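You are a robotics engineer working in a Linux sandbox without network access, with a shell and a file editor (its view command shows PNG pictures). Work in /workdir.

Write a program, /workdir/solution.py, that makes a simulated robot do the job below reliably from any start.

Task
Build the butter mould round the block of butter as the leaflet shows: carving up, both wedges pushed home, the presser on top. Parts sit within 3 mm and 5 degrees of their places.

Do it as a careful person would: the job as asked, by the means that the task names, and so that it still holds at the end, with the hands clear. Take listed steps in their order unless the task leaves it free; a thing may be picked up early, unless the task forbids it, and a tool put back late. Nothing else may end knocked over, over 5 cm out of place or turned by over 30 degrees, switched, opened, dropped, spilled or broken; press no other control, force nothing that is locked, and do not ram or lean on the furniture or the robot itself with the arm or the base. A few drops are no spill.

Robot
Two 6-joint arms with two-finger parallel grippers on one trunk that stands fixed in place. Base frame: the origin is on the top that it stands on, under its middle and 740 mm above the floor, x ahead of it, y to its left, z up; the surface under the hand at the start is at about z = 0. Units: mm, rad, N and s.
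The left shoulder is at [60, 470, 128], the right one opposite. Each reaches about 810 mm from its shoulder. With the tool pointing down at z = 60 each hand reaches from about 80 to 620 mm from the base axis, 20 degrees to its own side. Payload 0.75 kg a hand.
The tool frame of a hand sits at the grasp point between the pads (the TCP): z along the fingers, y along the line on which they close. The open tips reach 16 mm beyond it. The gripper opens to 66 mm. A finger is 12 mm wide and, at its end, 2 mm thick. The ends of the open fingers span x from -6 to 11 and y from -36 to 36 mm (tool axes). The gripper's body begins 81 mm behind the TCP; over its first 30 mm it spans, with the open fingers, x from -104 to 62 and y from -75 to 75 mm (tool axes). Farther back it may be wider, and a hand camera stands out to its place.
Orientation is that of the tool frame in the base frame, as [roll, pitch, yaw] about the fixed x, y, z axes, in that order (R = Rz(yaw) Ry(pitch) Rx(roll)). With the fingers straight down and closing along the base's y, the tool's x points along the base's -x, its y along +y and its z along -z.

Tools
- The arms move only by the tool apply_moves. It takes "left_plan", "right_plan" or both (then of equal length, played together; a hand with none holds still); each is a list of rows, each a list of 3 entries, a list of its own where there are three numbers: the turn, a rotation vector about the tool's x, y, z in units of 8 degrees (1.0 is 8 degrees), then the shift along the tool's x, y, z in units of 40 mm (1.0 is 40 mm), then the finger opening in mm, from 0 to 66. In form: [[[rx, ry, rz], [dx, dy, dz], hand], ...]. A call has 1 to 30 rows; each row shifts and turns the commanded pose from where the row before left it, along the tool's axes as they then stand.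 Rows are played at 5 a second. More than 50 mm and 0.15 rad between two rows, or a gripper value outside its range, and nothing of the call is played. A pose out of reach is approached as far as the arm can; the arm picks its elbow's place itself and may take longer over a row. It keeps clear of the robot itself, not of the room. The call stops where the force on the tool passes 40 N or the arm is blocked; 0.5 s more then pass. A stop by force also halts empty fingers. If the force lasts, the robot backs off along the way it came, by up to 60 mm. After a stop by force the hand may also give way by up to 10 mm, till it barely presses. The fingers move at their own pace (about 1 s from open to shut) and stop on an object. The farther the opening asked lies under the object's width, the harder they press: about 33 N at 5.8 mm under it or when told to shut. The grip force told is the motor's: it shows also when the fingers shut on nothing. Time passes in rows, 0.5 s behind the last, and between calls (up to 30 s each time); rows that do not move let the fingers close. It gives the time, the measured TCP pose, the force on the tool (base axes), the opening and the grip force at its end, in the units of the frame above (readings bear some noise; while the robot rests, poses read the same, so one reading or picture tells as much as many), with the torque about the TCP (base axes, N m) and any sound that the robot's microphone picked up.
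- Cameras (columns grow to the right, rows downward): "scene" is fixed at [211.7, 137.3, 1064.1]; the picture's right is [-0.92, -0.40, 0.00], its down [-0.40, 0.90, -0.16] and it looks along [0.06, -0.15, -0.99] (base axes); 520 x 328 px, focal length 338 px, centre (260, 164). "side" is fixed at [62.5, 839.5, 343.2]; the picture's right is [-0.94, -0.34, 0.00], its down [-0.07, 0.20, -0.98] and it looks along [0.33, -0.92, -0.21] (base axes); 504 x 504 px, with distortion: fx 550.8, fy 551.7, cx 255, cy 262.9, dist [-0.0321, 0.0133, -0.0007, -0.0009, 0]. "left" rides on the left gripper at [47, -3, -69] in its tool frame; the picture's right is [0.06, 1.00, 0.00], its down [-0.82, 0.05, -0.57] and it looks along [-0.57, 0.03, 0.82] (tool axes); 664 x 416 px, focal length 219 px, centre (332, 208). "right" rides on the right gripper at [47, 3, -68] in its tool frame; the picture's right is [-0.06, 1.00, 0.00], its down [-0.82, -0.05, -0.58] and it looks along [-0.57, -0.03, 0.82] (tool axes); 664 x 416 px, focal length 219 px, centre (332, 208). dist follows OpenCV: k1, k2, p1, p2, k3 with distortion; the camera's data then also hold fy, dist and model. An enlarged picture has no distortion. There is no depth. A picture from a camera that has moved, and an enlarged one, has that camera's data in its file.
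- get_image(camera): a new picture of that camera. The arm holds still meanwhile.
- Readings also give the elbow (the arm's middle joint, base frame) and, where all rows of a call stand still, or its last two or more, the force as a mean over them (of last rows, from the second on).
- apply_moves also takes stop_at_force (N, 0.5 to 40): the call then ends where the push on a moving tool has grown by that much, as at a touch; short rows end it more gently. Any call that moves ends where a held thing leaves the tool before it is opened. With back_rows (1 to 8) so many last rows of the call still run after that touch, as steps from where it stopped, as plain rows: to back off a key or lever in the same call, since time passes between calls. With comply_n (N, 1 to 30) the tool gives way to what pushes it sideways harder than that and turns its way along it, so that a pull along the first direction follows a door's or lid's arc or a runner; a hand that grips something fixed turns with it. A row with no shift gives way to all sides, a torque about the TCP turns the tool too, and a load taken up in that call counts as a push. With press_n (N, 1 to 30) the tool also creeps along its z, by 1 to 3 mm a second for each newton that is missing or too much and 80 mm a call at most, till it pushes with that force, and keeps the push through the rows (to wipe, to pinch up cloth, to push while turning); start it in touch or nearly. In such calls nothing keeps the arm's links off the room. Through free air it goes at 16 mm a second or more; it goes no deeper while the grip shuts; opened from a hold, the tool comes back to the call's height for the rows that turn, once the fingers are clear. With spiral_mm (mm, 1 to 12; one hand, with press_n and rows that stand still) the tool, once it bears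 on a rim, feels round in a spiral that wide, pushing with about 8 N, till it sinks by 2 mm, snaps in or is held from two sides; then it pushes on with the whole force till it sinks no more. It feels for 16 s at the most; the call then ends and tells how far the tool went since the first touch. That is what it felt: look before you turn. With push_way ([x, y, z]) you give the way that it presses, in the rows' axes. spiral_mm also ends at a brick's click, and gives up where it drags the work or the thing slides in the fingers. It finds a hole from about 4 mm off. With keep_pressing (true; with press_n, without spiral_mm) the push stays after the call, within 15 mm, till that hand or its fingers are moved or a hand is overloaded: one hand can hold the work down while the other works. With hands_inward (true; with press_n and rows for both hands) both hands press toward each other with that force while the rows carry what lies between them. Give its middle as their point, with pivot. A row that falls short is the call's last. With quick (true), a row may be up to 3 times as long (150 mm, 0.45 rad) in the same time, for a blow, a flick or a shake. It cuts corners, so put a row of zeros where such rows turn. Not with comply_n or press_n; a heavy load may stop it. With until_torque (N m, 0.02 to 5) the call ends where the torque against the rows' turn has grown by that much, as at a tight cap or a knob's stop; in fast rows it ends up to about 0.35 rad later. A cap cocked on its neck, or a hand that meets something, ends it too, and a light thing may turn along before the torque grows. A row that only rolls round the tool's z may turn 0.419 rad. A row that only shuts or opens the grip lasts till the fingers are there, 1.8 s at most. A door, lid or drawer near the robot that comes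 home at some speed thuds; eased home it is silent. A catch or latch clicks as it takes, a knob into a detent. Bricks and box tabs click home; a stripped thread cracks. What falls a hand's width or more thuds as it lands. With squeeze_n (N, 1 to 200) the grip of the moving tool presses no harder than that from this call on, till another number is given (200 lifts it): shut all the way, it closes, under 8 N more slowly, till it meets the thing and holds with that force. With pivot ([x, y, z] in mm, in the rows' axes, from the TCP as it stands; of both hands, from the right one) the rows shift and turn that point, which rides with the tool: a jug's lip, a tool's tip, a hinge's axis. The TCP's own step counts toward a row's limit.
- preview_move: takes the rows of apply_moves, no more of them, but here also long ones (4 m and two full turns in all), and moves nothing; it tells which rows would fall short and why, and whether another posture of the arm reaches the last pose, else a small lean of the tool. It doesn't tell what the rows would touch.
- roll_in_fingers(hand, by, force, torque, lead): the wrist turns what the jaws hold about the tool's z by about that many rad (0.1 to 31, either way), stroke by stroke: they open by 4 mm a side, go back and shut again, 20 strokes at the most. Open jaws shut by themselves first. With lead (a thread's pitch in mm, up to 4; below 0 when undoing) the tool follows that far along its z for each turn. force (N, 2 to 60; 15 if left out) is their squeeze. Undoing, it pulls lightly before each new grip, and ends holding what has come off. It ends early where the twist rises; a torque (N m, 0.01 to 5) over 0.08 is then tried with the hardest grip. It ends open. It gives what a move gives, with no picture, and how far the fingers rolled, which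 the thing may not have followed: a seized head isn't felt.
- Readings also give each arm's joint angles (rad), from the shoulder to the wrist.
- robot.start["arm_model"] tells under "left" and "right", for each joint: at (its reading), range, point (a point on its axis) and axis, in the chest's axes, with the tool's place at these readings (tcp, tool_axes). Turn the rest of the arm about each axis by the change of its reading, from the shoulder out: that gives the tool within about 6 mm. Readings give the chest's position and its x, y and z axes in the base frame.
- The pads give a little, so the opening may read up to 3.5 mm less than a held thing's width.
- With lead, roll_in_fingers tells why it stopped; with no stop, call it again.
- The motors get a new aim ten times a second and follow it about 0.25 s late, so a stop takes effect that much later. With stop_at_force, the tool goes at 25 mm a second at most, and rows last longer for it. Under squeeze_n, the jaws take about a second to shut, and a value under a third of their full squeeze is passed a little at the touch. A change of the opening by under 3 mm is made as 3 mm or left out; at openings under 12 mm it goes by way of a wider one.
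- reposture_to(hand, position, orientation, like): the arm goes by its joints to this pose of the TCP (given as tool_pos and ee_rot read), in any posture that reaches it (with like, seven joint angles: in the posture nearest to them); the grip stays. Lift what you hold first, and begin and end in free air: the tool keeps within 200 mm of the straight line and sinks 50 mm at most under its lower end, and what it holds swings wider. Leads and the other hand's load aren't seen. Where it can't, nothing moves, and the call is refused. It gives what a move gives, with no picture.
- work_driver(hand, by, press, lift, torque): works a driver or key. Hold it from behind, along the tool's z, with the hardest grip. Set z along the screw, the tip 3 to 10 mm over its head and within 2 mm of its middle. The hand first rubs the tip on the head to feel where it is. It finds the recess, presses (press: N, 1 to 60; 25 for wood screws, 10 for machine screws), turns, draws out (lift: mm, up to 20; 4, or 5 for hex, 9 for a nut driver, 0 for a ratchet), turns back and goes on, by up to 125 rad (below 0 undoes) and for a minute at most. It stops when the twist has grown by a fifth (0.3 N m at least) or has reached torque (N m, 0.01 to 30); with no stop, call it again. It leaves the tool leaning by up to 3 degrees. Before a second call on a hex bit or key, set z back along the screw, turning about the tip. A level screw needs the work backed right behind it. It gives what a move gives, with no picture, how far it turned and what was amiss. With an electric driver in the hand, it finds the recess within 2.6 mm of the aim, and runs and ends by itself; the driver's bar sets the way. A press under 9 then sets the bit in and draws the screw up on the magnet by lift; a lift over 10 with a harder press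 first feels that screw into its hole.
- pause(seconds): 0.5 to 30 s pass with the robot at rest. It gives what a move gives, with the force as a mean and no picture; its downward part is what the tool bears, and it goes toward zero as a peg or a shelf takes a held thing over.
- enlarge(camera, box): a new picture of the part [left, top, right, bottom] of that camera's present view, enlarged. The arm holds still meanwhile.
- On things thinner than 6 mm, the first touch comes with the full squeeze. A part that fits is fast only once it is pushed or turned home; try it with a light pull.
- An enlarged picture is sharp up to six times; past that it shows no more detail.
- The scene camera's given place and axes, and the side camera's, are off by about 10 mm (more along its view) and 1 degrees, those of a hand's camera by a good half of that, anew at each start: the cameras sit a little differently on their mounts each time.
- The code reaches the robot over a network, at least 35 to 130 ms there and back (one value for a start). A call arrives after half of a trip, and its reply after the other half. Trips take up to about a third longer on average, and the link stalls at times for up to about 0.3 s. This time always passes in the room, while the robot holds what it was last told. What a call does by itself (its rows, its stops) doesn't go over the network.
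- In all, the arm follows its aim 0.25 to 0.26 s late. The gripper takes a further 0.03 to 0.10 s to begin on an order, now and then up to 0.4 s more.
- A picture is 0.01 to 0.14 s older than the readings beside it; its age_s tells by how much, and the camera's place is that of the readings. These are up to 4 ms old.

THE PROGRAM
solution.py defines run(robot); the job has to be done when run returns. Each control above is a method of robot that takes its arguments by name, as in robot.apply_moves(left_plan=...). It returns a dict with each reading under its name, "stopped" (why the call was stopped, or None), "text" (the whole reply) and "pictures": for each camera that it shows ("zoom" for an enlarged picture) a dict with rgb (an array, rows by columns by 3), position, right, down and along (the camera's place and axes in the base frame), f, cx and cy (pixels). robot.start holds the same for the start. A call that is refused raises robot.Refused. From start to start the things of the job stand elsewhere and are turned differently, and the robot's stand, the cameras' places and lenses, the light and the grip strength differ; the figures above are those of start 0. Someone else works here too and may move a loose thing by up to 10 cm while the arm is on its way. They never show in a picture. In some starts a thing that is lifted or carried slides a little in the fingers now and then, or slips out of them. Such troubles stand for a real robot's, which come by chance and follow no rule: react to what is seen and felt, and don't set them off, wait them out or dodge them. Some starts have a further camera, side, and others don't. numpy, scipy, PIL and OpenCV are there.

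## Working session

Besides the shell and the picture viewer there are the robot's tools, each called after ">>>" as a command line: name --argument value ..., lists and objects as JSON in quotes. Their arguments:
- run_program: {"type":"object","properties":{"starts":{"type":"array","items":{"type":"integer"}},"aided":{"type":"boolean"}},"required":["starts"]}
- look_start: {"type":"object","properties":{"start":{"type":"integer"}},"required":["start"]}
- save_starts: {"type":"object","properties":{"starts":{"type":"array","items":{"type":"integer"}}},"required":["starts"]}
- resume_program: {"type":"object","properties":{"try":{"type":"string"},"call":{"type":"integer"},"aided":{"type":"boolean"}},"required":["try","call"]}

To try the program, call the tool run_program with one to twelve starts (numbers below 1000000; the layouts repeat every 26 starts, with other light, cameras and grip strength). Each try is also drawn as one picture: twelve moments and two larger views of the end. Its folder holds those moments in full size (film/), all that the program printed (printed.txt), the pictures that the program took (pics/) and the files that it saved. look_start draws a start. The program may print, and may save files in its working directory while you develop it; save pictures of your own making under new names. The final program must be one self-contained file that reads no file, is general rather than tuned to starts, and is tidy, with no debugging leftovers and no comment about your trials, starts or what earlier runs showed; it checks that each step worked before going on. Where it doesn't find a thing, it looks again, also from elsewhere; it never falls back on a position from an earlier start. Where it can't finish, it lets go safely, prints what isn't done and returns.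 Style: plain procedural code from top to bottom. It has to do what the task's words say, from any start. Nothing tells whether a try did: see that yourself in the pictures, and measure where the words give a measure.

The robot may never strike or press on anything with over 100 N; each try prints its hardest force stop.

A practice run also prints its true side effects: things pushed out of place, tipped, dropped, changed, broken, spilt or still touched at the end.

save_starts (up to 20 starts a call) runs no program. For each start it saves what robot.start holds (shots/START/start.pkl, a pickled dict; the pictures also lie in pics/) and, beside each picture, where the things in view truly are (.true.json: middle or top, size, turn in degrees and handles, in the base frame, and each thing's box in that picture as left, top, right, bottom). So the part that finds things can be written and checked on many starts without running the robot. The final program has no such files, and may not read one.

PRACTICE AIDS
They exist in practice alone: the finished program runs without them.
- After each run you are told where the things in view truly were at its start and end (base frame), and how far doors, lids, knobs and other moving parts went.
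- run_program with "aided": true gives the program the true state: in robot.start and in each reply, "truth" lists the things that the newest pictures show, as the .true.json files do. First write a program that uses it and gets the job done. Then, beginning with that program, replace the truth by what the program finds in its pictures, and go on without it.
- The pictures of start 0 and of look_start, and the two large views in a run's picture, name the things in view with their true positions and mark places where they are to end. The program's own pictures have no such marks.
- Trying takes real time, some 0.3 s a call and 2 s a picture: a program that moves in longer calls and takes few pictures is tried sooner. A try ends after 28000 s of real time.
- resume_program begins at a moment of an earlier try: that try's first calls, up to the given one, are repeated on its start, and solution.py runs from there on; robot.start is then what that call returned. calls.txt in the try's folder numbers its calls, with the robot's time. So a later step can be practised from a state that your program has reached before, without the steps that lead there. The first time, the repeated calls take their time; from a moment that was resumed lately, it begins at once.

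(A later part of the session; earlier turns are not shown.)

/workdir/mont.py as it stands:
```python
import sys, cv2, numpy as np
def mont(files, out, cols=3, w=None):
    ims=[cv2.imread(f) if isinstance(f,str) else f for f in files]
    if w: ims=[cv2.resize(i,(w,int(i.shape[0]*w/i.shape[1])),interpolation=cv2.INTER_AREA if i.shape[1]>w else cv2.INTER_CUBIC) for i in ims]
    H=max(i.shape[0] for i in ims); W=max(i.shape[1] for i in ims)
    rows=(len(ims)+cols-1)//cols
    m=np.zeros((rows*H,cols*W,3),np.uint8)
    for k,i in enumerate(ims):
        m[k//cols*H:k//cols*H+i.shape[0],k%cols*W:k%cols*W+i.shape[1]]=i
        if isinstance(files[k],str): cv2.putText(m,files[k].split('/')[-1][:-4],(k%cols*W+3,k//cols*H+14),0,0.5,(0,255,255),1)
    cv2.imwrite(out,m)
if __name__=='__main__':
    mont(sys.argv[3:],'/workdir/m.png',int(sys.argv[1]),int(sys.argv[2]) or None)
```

```bash
cd /workdir; cat dev/dbg.py | head -120; grep -n -B14 -A14 "wedge does not sit" runs/044_start236/log.txt | cut -c1-200 | head -70
```

```text
# ---- development only
import pickle as _pickle, time as _time
np.set_printoptions(precision=1, suppress=True, linewidth=200)
_TRAIL=[]; _TRUTH=[None]; _N=[0]; VERB=[1]; _CALL=[0]; _REC=[]; _PICS=[]; _LAST=[None]; _LASTP=[None]; DK=[1]
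import builtins as _b
_say=_b.print; _LOG=[None]
def print(*a,**k):
    if _LOG[0]:
        _say(*a,file=_LOG[0],flush=True)
        if str(a[0]).strip().startswith(('Trouble','TROUBLE','GAVE','STOP','SOUND','Not done','Done')): _say('c%d'%_CALL[0],' '.join(map(str,a))[:130])
    else: _say(*a,**k)
def dump(sights, tag, k=1.5):
    ims=[]
    for view,names in sights:
        m=view.get('marks') or edge_marks(view,names)
        im=cv2.resize(np.clip(view['rgb'][...,::-1]*1.2,0,255).astype(np.uint8),None,fx=k,fy=k,interpolation=cv2.INTER_CUBIC)
        if len(m['node']):
            for i,p in enumerate(project(view,marks_in_world(m))[0]):
                good='good' not in m or m['good'][i]
                cv2.circle(im,(int((p[0]*k-0.5)*16),int((p[1]*k-0.5)*16)),18,(0,255,0) if good else (0,0,255),-1,cv2.LINE_AA,4)
        ims.append(im)
    H=max(i.shape[0] for i in ims)
    cv2.imwrite(f'd{_N[0]:03d}{tag}.jpg',np.hstack([np.pad(i,((0,H-i.shape[0]),(0,0),(0,0))) for i in ims]))
def fmt(T):
    s=to_steps(T); return '[%.1f %.1f %.1f|%.1f %.1f %.1f]'%(*s[:3],*np.degrees(s[3:]))
TRUE={'butter mould bed':'bed','carved wheat plate':'plate','block of cold butter':'butter','grooved side board':'side board','end board':'end board','wedge':'wedge','tie bar':'tie bar','presser':'presser','wedge block':'wedge rack','short drying block':'short rack','long drying block':'long rack'}
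def from_truth(truth):
    cnt={}
    for t in truth:
        k=TRUE.get(t['name'])
        if not k: continue
        cnt[k]=cnt.get(k,0)+1
        name=k+' %d'%cnt[k] if k in('side board','end board','wedge','tie bar') else k
        put(name,None,shift(t['centre'][0],t['centre'][1],t['foot_top_z'][0])@rot_z(np.radians(t['yaw']+90*(k in('end board','tie bar')))))
def rack_truth():
    for n in list(NODES):
        r={'side board':'long rack','end board':'short rack','wedge':'wedge rack'}.get(kind(n))
        if r and r in NODES: attach(n,r); NODES[n]['home']=NODES[n]['pose']
def snapshot():
    return dict(WHOLE={h:dict(v,rgb=v['rgb'].shape,marks=None) for h,v in WHOLE.items()},nodes={n:{k:v for k,v in d.items() if k!='solids'} for n,d in NODES.items()},ARM={h:dict(ARM[h]) for h in HANDS},SEATED=dict(SEATED),LOST=dict(LOST),FALLEN=set(FALLEN),call=_CALL[0])
def restore_state(s):
    WHOLE.update({h:dict(v,rgb=np.zeros(v['rgb'],np.float32)) for h,v in s.get('WHOLE',{}).items()})
    LOST.clear(); FALLEN.clear(); FALLEN.update(s.get('FALLEN',())); NODES.clear(); SEATED.clear(); SEATED.update(s['SEATED'])
    for h in HANDS: ARM[h].update(errors=np.zeros(9),spread=np.diag([0.015, 0.02, 0.02, 0.04, 0.04, 0.04, 5, 5, 1]) ** 2); ARM[h].update(s['ARM'][h])
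    for h in HANDS:
        if 'width' in ARM[h] and 'grasp' not in ARM[h]: ARM[h]['grasp']=dict(width=ARM[h]['width'],rough=False)
    for n,d in s['nodes'].items():
        put(n,None,None,GRIPPER if n in HANDS else FINGER if n.endswith('finger 1') else mirrored(FINGER,1,-1)[len(FINGER):] if n.endswith('finger 2') else None); NODES[n].update(d)
    if isinstance(s.get('LOST'),dict): LOST.update(s['LOST'])
    else:
        for p in s.get('LOST',[]): o=s['ORIGIN'][p]; NODES[p]['origin']=world(o['parent'])@o['pose']; lose(p)
class _Robot:
    def __init__(s,r): s.r=r; s.start=r.start; s.Refused=r.Refused
    def __getattr__(s,n):
        def call(**k):
            rep=getattr(s.r,n)(**k); _CALL[0]+=1
            if n in('enlarge','get_image'):
                p=rep['pictures']['zoom' if n=='enlarge' else k['camera']]; _PICS.append({a:b for a,b in p.items() if a!='rgb'})
            for key in rep:
                if 'sound' in key or 'hear' in key: print('  SOUND',_CALL[0],rep[key])
            if n=='apply_moves':
                _TRAIL.append((_CALL[0],rep['t'],{h:(rep[h+'_tool_pos'],rep[h+'_finger_gap']) for h in HANDS}))
                for key in rep:
                    if 'out of reach' in key: print('  SHORT',_CALL[0],key[:5],str(rep[key])[-110:])
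            if 'truth' in rep and n in('enlarge','get_image'): _TRUTH[0]=(_CALL[0],rep['truth'])
            if rep.get('stopped'): print('  STOP',_CALL[0],rep['stopped'],'|',rep['text'][:200].replace('\n',' '))
            return rep
        return call
_fit=fit; _FITS=[]
def fit(sights,free,*a,**k):
    r=_fit(sights,free,*a,**k)
    if len(free)==1 and 'camera' not in str(free) and list(free)[0] not in HANDS: return r
    _FITS.append((r,[v['share'] for v,_ in sights])); _LAST[0]=sights; _LASTP[0]={n:d['pose'] for n,d in NODES.items()}; return r
_look=look
def true_pose_of(snap,h): return snap['nodes'][h]['pose']
def look(hands,name,doubt,also=None):
    snap=snapshot(); n=len(_PICS); _FITS.clear(); r=_look(hands,name,doubt,also)
    if VERB[0]:
        _REC.append(dict(n=_N[0],state=snap,args=(hands,name,doubt,also),pics=_PICS[n:],after=snapshot()))
        print('  look%03d c%d'%(_N[0],_CALL[0]),'' if r else 'FAILED',' / '.join('%.2f v'%f[name]+','.join('%.2f'%x for x in v) for f,v in _FITS),*[h[0]+fmt(inv(true_pose_of(snap,h))@world(h)) for h in hands if doubt>5],*['g'+fmt(inv(PAD)@NODES[h+' grip']['pose']) for h in HANDS if ARM[h]['load'] and doubt>5],'go',*_log); _log.clear()
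        now={n:d['pose'] for n,d in NODES.items()}; set_poses(_LASTP[0]); dump(_LAST[0],'',DK[0]); set_poses(now); _N[0]+=1
    return r
_misfit=misfit
def misfit(part,seat):
    r=_misfit(part,seat); print('      misfit %.1f %.1f'%r,fmt(inv(seat)@inv(world('bed'))@world(part))); return r
_push_to=push_to; _log=[]
def push_to(hand,goal,*a,**k):
    r=_push_to(hand,goal,*a,**k); m=miss_of(hand,goal)[1]; _log.append('%.1f%+.0f'%(norm(m[:,:2],axis=1).max(),m[:,2].mean())); return r
_wiggle=wiggle
def wiggle(hand,*a):
    print('    WIGGLE',ARM[hand]['force'],'at',len(_log)); _wiggle(hand,*a)
_towards=butter_towards
def butter_towards(seat):
    r=_towards(seat)
    if r>1.3: print('      towards %.1f'%r)
    return r
_find_route=find_route
def find_route(hand,goal):
    t=_time.time(); r=_find_route(hand,goal)
    if r is None or _time.time()-t>3:
        print('  ROUTE',hand,r and len(r),'%.1fs'%(_time.time()-t)); _pickle.dump((snapshot(),hand,goal),open('route%03d.pkl'%_CALL[0],'wb'))
    return r
_plan_carry=plan_carry
def gfmt(g):
    T=g['pose']@PAD; return 'at%s z%s x%s'%(T[:3,3].round(),T[:3,2].round(2),T[:3,0].round(1))
def plan_carry(parts,seats):
    if VERB[0]: _pickle.dump(snapshot(),open('state%03d.pkl'%_CALL[0],'wb'))
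    t=_time.time(); p=_plan_carry(parts,seats)
    if not p:
        if parts: print('PLAN c%d'%_CALL[0],'none for',parts,'%.0fs'%(_time.time()-t))
        return p
    print('PLAN c%d'%_CALL[0],p['part'],p['hand'],'%.1f'%p['cost'],gfmt(p['grasp']),*(('FROM',gfmt(p['giving']),fmt(p['meeting'])) if 'giving' in p else ()),'%.0fs'%(_time.time()-t)); return p
_search=search
def search(view,wanted):
    r=_search(view,wanted)
    if wanted and VERB[0]: print('SEARCH',view['camera'],len(wanted),'missing',r,*[(n,fmt(world(n))) for n in wanted if len(wanted)<5 and n not in r])
    return r
_recover=recover
78-  look044 c321  0.68 v0.86 / 0.68 v0.86 r[-0.7 -0.1 0.8|-0.5 -0.2 -0.2] go
79-  look045 c323  0.73 v0.85 go 1.0+1
80-  look046 c326  0.79 v0.81 go 1.6-1 1.0+1
81-  look047 c338  0.83 v0.90,0.87 r[-0.0 0.8 0.3|-0.2 -0.2 0.1] l[-0.2 0.2 -0.9|-0.0 -0.1 -0.3] g[0.2 -0.0 0.3|-0.7 1.8 -0.6] go 2.2-1 2.1-0 1.1+0 1.2-1
82-  look048 c343  0.81 v0.91,0.89 go 2.2+0 1.5-1 1.1-1
83-      misfit 0.6 1.0 [-0.5 0.4 -1.0|0.0 0.1 -0.0]
84-    WIGGLE [3.9 4.  0.8] at 7
85-  look049 c358  0.85 v0.93,0.89 go 2.1+4 1.2+2 2.2+1 1.4+2 0.6+1 1.0+3 0.8+6 1.6-1 1.1-1 1.4-1 2.3-2 0.7+1
86-      misfit 1.1 0.6 [0.8 0.6 0.5|-0.0 -0.7 0.6]
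87-  look050 c368  0.83 v0.89,0.88 go 2.6-1 1.3-2 1.3+2 0.8+2 0.7+1 0.7+2 0.6+2 0.6+4
88-      misfit 0.7 0.4 [-0.3 -0.6 0.3|0.2 0.2 0.4]
89-  look051 c373  0.79 v0.91,0.87 go 3.2+18 0.5+5
90-  look052 c379  0.63 v0.93,0.85 / 0.64 v0.94,0.85 / 0.64 v0.94,0.85 / 0.64 v0.94,0.85 / 0.63 v0.93,0.85 / 0.64 v0.94,0.85 / 0.63 v0.93,0.85 / 0.64 v0.94,0.85 go 0.8+4 1.3+2
91-      misfit 2.4 5.5 [-2.1 0.7 5.5|-0.0 0.5 0.2]
92:Trouble: the wedge does not sit right
93-SEARCH scene camera 3 missing [] ('leaflet', '[577.4 -35.9 -0.0|0.0 0.0 -91.5]') ('presser', '[174.3 -168.8 0.0|-0.0 -0.0 -96.2]') ('slab', '[276.2 349.2 -0.0|-0.0 0.0 -82.0]')
94-PLAN c393 wedge 1 right 0.6 at[-0. -0. 87.] z[ 0.   0.3 -0.9] x[0.  0.9 0.3] 1s
95-  look053 c397  0.62 v0.93 / 0.65 v0.93 / 0.56 v0.92 / 0.56 v0.92 / 0.62 v0.93 / 0.65 v0.93 r[-0.2 0.1 -0.3|-0.1 -0.1 -0.0] go
96-  look054 c400  0.58 v0.90 / 0.65 v0.92 go 2.5+2 1.3-0
97-  look055 c402  0.73 v0.88 go 1.3-0
98-  look056 c412  0.81 v0.90,0.89 r[-0.3 0.6 0.8|-0.1 0.0 0.2] l[-0.1 -0.2 -0.7|-0.1 -0.0 -0.2] g[-1.1 0.0 2.9|-1.0 0.2 -0.1] go 0.7-0 0.9-2
99-  look057 c416  0.80 v0.91,0.89 go 2.5-1 0.4-1
100-      misfit 0.6 0.2 [-0.6 -0.2 -0.2|-0.1 -0.3 0.1]
101-  look058 c425  0.84 v0.92,0.91 go 2.4-0 1.3-1 1.2+2 0.3-2 0.6-2 0.6+2 0.1+1
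102-      misfit 0.5 1.3 [-0.4 -0.3 1.2|-0.2 0.2 0.2]
103-  look059 c434  0.89 v0.92,0.90 go 0.4+1 1.2-2 1.0-0 1.1-1 1.2-1 1.1-2 1.4+3
104-      misfit 1.0 0.8 [-1.0 0.0 -0.6|-0.3 0.4 0.2]
105-  look060 c439  0.83 v0.90,0.88 go 5.0+18 1.6+0
106-  look061 c444  0.60 v0.90,0.88 / 0.60 v0.90,0.88 / 0.60 v0.90,0.88 / 0.60 v0.90,0.88 / 0.60 v0.91,0.88 / 0.60 v0.90,0.88 / 0.60 v0.90,0.88 / 0.60 v0.90,0.88 go 1.5-1
```

```bash
cd /workdir; cat src/10_base.py src/20_shapes.py
```

```text
"""Build the butter mould round the block of butter, in the leaflet's order.

Every thing is a small solid model. The cameras fit these models to the edges in their
pictures, which tells where things lie and where the hands truly are. One hand carries
a part, the other one watches, and the last millimetres are found by touch.
Units are mm and rad; a pose is a 4 x 4 matrix.
"""
import itertools

import cv2
import numpy as np
from scipy.linalg import block_diag
from scipy.spatial.transform import Rotation

inv = np.linalg.inv
norm = np.linalg.norm
RANDOM = np.random.default_rng(0)


# ---------------------------------------------------------------- poses

def frame(axes, origin=(0, 0, 0)):
    pose = np.eye(4)
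    pose[:3, :3] = axes
    pose[:3, 3] = origin
    return pose


def shift(x=0, y=0, z=0):
    return np.array([[1, 0, 0, x], [0, 1, 0, y], [0, 0, 1, z], [0, 0, 0, 1.0]])


def rot_x(angle):
    c, s = np.cos(angle), np.sin(angle)
    return np.array([[1, 0, 0, 0], [0, c, -s, 0], [0, s, c, 0], [0, 0, 0, 1]])


def rot_y(angle):
    c, s = np.cos(angle), np.sin(angle)
    return np.array([[c, 0, s, 0], [0, 1, 0, 0], [-s, 0, c, 0], [0, 0, 0, 1]])


def rot_z(angle):
    c, s = np.cos(angle), np.sin(angle)
    return np.array([[c, -s, 0, 0], [s, c, 0, 0], [0, 0, 1, 0], [0, 0, 0, 1]])


HALF_TURN = rot_z(np.pi)


def from_steps(steps):
    """The pose that a shift and a rotation vector (six numbers) lead to."""
    return frame(Rotation.from_rotvec(steps[3:]).as_matrix(), steps[:3])


def to_steps(pose):
    return np.r_[pose[:3, 3], Rotation.from_matrix(pose[:3, :3]).as_rotvec()]


def carry(pose, points):
    return points @ pose[:3, :3].T + pose[:3, 3]


def apart(a, b):
    """Distance and angle between two poses."""
    steps = to_steps(inv(a) @ b)
    return norm(steps[:3]), norm(steps[3:])


def between(a, b, mm, rad):
    """Evenly spaced poses from a (left out) to b."""
    steps = to_steps(inv(a) @ b)
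    count = int(max(norm(steps[:3]) / mm, norm(steps[3:]) / rad)) + 1
    return [a @ from_steps(steps * k / count) for k in range(1, count + 1)]


def heading(pose):
    return np.arctan2(pose[1, 0], pose[0, 0])


# ---------------------------------------------------------------- the arms' geometry

HANDS = ('left', 'right')
OTHER = {'left': 'right', 'right': 'left'}
SENSE = {'left': -1, 'right': 1}
SHOULDER = {'left': np.array([60, 470, 128.0]), 'right': np.array([60, -470, 128.0])}
UPPER_ARM, FOREARM, WRIST_TO_TOOL = np.array([60, 0, 300.0]), 300, 200
JOINT_LOW = np.array([-1.9, -1.7, 0.3, -2.6, 0.3, -3.02])
JOINT_HIGH = np.array([1.9, 1.18, 2.9, 2.6, 2.15, 3.02])


def arm_links(hand, q):
    """Elbow, wrist and tool pose for the six joint angles q."""
    sense = SENSE[hand]
    upper = rot_z(sense * q[0]) @ rot_y(q[1])
    lower = upper @ rot_y(q[2])
    elbow = SHOULDER[hand] + upper[:3, :3] @ UPPER_ARM
    wrist = elbow + FOREARM * lower[:3, 2]
    tool = lower @ rot_z(sense * q[3]) @ rot_y(q[4]) @ rot_z(sense * q[5])
    tool[:3, 3] = wrist + WRIST_TO_TOOL * tool[:3, 2]
    return elbow, wrist, tool


def tool_at(hand, q):
    return arm_links(hand, q)[2]


def joints_for(hand, tool):
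    """Joint angles for a tool pose, elbow up; None where it is out of reach."""
    sense, upper = SENSE[hand], norm(UPPER_ARM)
    x, y, z = tool[:3, 3] - WRIST_TO_TOOL * tool[:3, 2] - SHOULDER[hand]
    cos = (x * x + y * y + z * z - upper ** 2 - FOREARM ** 2) / (2 * upper * FOREARM)
    if abs(cos) > 1:
        return None
    bend, crook = np.arccos(cos), np.arctan2(UPPER_ARM[0], UPPER_ARM[2])
    lean = np.arctan2(np.hypot(x, y), z) - np.arctan2(FOREARM * np.sin(bend), upper + FOREARM * cos)
    swing = np.arctan2(y, x)
    m = (rot_z(swing) @ rot_y(lean + bend)).T @ tool
    return np.array([sense * swing, lean - crook, bend + crook, sense * np.arctan2(m[1, 2], m[0, 2]),
                     np.arccos(np.clip(m[2, 2], -1, 1)), sense * np.arctan2(m[2, 1], -m[2, 0])])


# ---------------------------------------------------------------- models of the things

COLOUR = {'table': (110, 128, 148), 'oak': (145, 112, 84), 'beech': (190, 164, 130), 'walnut': (88, 63, 52),
          'pin': (130, 100, 72), 'butter': (240, 223, 164), 'paper': (198, 184, 168), 'white': (214, 208, 203),
          'black': (45, 45, 45), 'hole': (33, 22, 18)}


def oblong(x0, x1, y0, y1, z):
    return np.array([[x0, y0, z], [x1, y0, z], [x1, y1, z], [x0, y1, z]], float)


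def loft(low, high, stuff):
    """The convex solid between two outlines: its faces, edges and enclosing ball."""
    corners = np.r_[low, high]
    middle = corners.mean(0)
    low_next, high_next = np.roll(low, -1, 0), np.roll(high, -1, 0)
    lids = [np.cross(ring[1] - ring[0], ring[2] - ring[1]) for ring in (low, high)]
    normals = np.r_[np.cross(high_next - low, high - low_next), lids]
    on_face = np.r_[low, low[:1], high[:1]]
    normals *= (np.sign(np.sum(normals * (on_face - middle), 1)) / norm(normals, axis=1))[:, None]
    edges = np.stack([np.r_[low, high, low], np.r_[low_next, high_next, high]], 1)
    return dict(normals=normals, offsets=np.sum(normals * on_face, 1), edges=edges, middle=middle,
                radius=norm(corners - middle, axis=1).max(), stuff=stuff)


def block(x0, x1, y0, y1, z0, z1, stuff):
    return loft(oblong(x0, x1, y0, y1, z0), oblong(x0, x1, y0, y1, z1), stuff)


def bevelled_foot(x, y):
    return loft(oblong(2.3 - x, x - 2.3, 2.3 - y, y - 2.3, 0), oblong(-x, x, -y, y, 4.5), 'beech')


def turned(x, outline, stuff, sides=12):
    """A round piece standing at x, from a list of (radius, height)."""
    angle = np.arange(sides) * 2 * np.pi / sides
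    rings = [np.c_[x + r * np.cos(angle), r * np.sin(angle), np.full(sides, z)] for r, z in outline]
    return [loft(low, high, stuff) for low, high in zip(rings, rings[1:])]


def rounded(x, y, height, radius, stuff):
    """A block with all its edges rounded off."""
    arc = np.radians([15, 45, 75])
    out, up = np.array([np.cos(arc), np.sin(arc)]) / np.cos(arc[0])
    rings = []
    for wide, z in zip(np.r_[out[::-1], out], np.r_[radius * (1 - up[::-1]), height - radius * (1 - up)]):
        ring = np.c_[x + radius * (wide * out - 1), y + radius * (wide * up - 1), np.full(3, z)]
        ring = np.r_[ring, ring[::-1] * (-1, 1, 1)]
        rings.append(np.r_[ring, ring * (-1, -1, 1)])
    return [loft(low, high, stuff) for low, high in zip(rings, rings[1:])]


def butter(width):
    """The butter, which is narrower while it is gripped."""
    return rounded(56, width / 2, 44, 4.2, 'butter')


def rack(x, y, height, slot):
    """A block with two dark slots in its top."""
    return [block(-x, x, -y, y, 0, height, 'walnut')] + mirrored([block(*slot, 8, height + 0.02, 'hole')], -1, -1)


def mirrored(solids, x, y):
    """The solids together with their image under x -> x * sign, y -> y * sign."""
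    signs = np.array([x, y, 1.0])
    return solids + [dict(solid, **{key: solid[key] * signs for key in ('normals', 'edges', 'middle')})
                     for solid in solids]


BED_QUARTER = [block(90.35, 105, 29.7, 42.3, 0, 18, 'oak'), block(13, 20, 44, 66, 18, 60, 'oak'),
               loft(oblong(13, 20, 44, 66, 60), oblong(15, 20, 44, 66, 64), 'oak')]
BED_HALF = mirrored(BED_QUARTER, -1, 1) + turned(35, [(4, 18), (4, 24), (2.75, 26)], 'beech') + [
    block(-105, 105, 42.3, 66, 0, 18, 'oak'), block(-90.35, 90.35, 29.7, 42.3, 0, 12, 'oak'),
    loft(oblong(-13, 13, 48, 66, 18), oblong(-13, 13, 53, 66, 60), 'oak'),
    loft(oblong(-13, 13, 53, 66, 60), oblong(-13, 13, 56, 66, 64), 'oak')]
SIDE_END = [block(70.4, 90, -6, 6, 4.5, 85, 'beech'), block(59.6, 70.4, -1, 6, 4.5, 85, 'beech')] + turned(
    80.3, [(3.5, 85), (3.5, 103), (2.25, 105)], 'pin')
WEDGE_OUTLINES = [oblong(-x, x, -y, y, z)
                  for x, y, z in ((10, 3, 0), (12, 3.23, 4), (12, 6.5, 60), (12, 6.5, 95), (10, 4.5, 97))]

# Each model has its origin in the middle of its foot, x along its length and z up.
SOLIDS = {
    'bed': [block(-105, 105, -29.7, 29.7, 0, 18, 'oak')] + mirrored(BED_HALF, -1, -1),
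    'plate': [block(-59, 59, -29, 29, 0, 15, 'beech')],
    'butter': butter(53),
    'side board': [block(-59.6, 59.6, -6, 6, 4.5, 85, 'beech'), bevelled_foot(90, 6)] + mirrored(SIDE_END, -1, 1),
    'end board': [block(-34.5, 34.5, -5, 5, 4.5, 79, 'beech'), bevelled_foot(34.5, 5)],
    'wedge': [loft(low, high, 'walnut') for low, high in zip(WEDGE_OUTLINES, WEDGE_OUTLINES[1:])],
    'tie bar': [block(-50, 50, -8, 8, 0, 15, 'walnut')]
    + mirrored(turned(36, [(4.3, 14), (4.3, 15.02)], 'hole'), -1, 1),
    'presser': [block(-58.5, 58.5, -29, 29, 0, 12, 'beech')]
    + turned(0, [(11, 12), (11, 38), (16.2, 41), (16.2, 55), (11.2, 60)], 'beech', 16),
    'leaflet': [loft(oblong(-210, 210, -96.7, -96.6, 5.5), oblong(-210, 210, 56, 56.1, 264), 'paper')],
    'slab': [block(-75, 75, -42, 42, 0, 6, 'white')],
    'long rack': rack(103.5, 45, 24, (-90.8, 90.8, 19.3, 32.7)),
    'short rack': rack(47.5, 44, 24, (-35.3, 35.3, 20.3, 31.7)),
    'wedge rack': rack(62, 23, 36, (18.2, 43.8, -5.2, 5.2)),
}

# Plain boxes round each thing, to keep clear of.
BOXES = {
    'bed': [(-105, 105, -66, 66, 0, 18), (-20, 20, 44, 66, 0, 64), (-20, 20, -66, -44, 0, 64),
            (-39, 39, -4, 4, 0, 26)],
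    'side board': [(-90, 90, -6, 6, 0, 85), (76.8, 83.8, -3.5, 3.5, 85, 105), (-83.8, -76.8, -3.5, 3.5, 85, 105)],
    'presser': [(-58.5, 58.5, -29, 29, 0, 12), (-11, 11, -11, 11, 12, 38), (-16, 16, -16, 16, 38, 60)],
    'leaflet': [(-210, 210, 21 * step - 96, 96, 0, 38 * step + 38) for step in range(7)],
}
for key, solids in SOLIDS.items():
    corners = np.concatenate([solid['edges'][:, 0] for solid in solids])
    BOXES.setdefault(key, [tuple(np.c_[corners.min(0), corners.max(0)].ravel())])

# A hand, in the tool's axes. A finger is a row of outlines, measured from its own jaw.
PAD = shift(3.5, 0, 13)
FINGER_OUTLINES = [oblong(-1.5, 8.4, -0.15, 1.45, 16), oblong(-16.55, 16.55, 4.06, 19.6, -25),
                   oblong(-27, 27, 7, 30, -58), oblong(-22, 22, 7, 30, -81)]
FINGER = [loft(FINGER_OUTLINES[1], FINGER_OUTLINES[0], 'black'),
          dict(loft(FINGER_OUTLINES[2], FINGER_OUTLINES[1], 'black'), edges=np.zeros((0, 2, 3)))]
GRIPPER_BOXES = [(-30, 25, -75, 75, -112, -81), (38, 64, -14, 14, -108, -76), (-45, 30, -32, 32, -230, -112),
                 (-108, -45, -26, 26, -162, -105)]
GRIPPER = [block(*box, 'black') for box in GRIPPER_BOXES]


# ---------------------------------------------------------------- the picture of the world

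# Each node is a thing, a hand or a camera, with its pose in its parent (None: the robot's base).
NODES = {}
NOWHERE = shift(z=-2000) @ rot_z(-np.pi / 2)


def kind(name):
    return name.rstrip(' 12')


def put(name, parent, pose, solids=None):
    if solids is None:
        solids = SOLIDS.get(kind(name), ())
    NODES[name] = dict(parent=parent, pose=pose, home=pose, origin=NOWHERE, solids=solids)


def world(name):
    if name is None:
        return np.eye(4)
    return world(NODES[name]['parent']) @ NODES[name]['pose']


def attach(name, parent, pose=None):
    """Let a node ride with another one, from where it is or from the given place in the world."""
    NODES[name].update(pose=inv(world(parent)) @ (world(name) if pose is None else pose), parent=parent)


def move_node(name, pose):
    attach(name, NODES[name]['parent'], pose)


def set_poses(poses):
    for name, pose in poses.items():
        NODES[name]['pose'] = pose


def rides_on(name, carrier):
    while name is not None and name != carrier:
        name = NODES[name]['parent']
    return name is not None


def things(carrier=None):
    """The things on the table, or a carrier with the things that ride on it."""
    if carrier is not None:
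        return [name for name in NODES if kind(name) in BOXES and rides_on(name, carrier)]
    return [name for name in NODES if kind(name) in BOXES and not any(rides_on(name, hand) for hand in HANDS)]


def corners_of(names):
    return np.concatenate([carry(world(name), np.array(list(itertools.product(box[:2], box[2:4], box[4:]))))
                           for name in names for box in BOXES[kind(name)]])


def own_middle(name):
    return np.reshape(BOXES[kind(name)][0], (3, 2)).mean(1)


def middle_of(name):
    return carry(world(name), own_middle(name))


def foot_of(name):
    return oblong(*BOXES[kind(name)][0][:4], 0)
```

```bash
cd /workdir; ls runs/044_start236 | head -20; python3 mont.py 1 1400 runs/044_start236/d051.jpg runs/044_start236/d052.jpg; grep -n -B8 -A3 "wedge does not sit" runs/044_start239/log.txt | cut -c1-200
```

```text
calls.txt
d000.jpg
d001.jpg
d002.jpg
d003.jpg
d004.jpg
d005.jpg
d006.jpg
d007.jpg
d008.jpg
d009.jpg
d010.jpg
d011.jpg
d012.jpg
d013.jpg
d014.jpg
d015.jpg
d016.jpg
d017.jpg
d018.jpg
123-    WIGGLE [1.5 6.8 1.3] at 4
124-  look071 c479  0.76 v0.87,0.92 go 2.7+6 2.3+4 1.1+4 0.7+6 1.4+3 1.8+3 3.4+1 1.6+2 3.2+2 0.3+1 0.8+1
125-      misfit 0.7 0.5 [0.1 -0.6 0.5|-0.1 -0.2 0.1]
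126-  look072 c489  0.68 v0.83,0.94 / 0.68 v0.83,0.94 go 2.1+4 1.5+1 1.0+4 0.9+4 0.4+3 0.6+5 0.7+3 0.8+4
127-      misfit 0.6 2.0 [0.1 -0.4 2.0|0.0 0.0 0.6]
128-  look073 c494  0.66 v0.81,0.95 / 0.66 v0.81,0.95 go 5.6+18 0.6+3
129-  look074 c500  0.60 v0.84,0.94 / 0.60 v0.84,0.94 / 0.61 v0.84,0.94 / 0.60 v0.84,0.94 / 0.61 v0.84,0.94 / 0.60 v0.84,0.94 / 0.61 v0.84,0.94 / 0.60 v0.84,0.94 go 1.3+3 1.6+2
130-      misfit 0.6 3.8 [0.6 0.2 3.7|0.4 -0.1 0.3]
131:Trouble: the wedge does not sit right
132-PLAN c513 wedge 1 left 0.2 at[ 0. -0. 87.] z[ 0.  0. -1.] x[0. 1. 0.] 1s
133-  look075 c517  0.66 v0.94 / 0.63 v0.93 / 0.66 v0.94 / 0.66 v0.94 l[0.0 -0.0 0.1|0.2 0.1 0.0] go
134-  look076 c519  0.62 v0.91 / 0.62 v0.91 / 0.62 v0.91 / 0.62 v0.91 / 0.62 v0.88 / 0.60 v0.88 / 0.62 v0.91 / 0.62 v0.91 go 1.2+1
```

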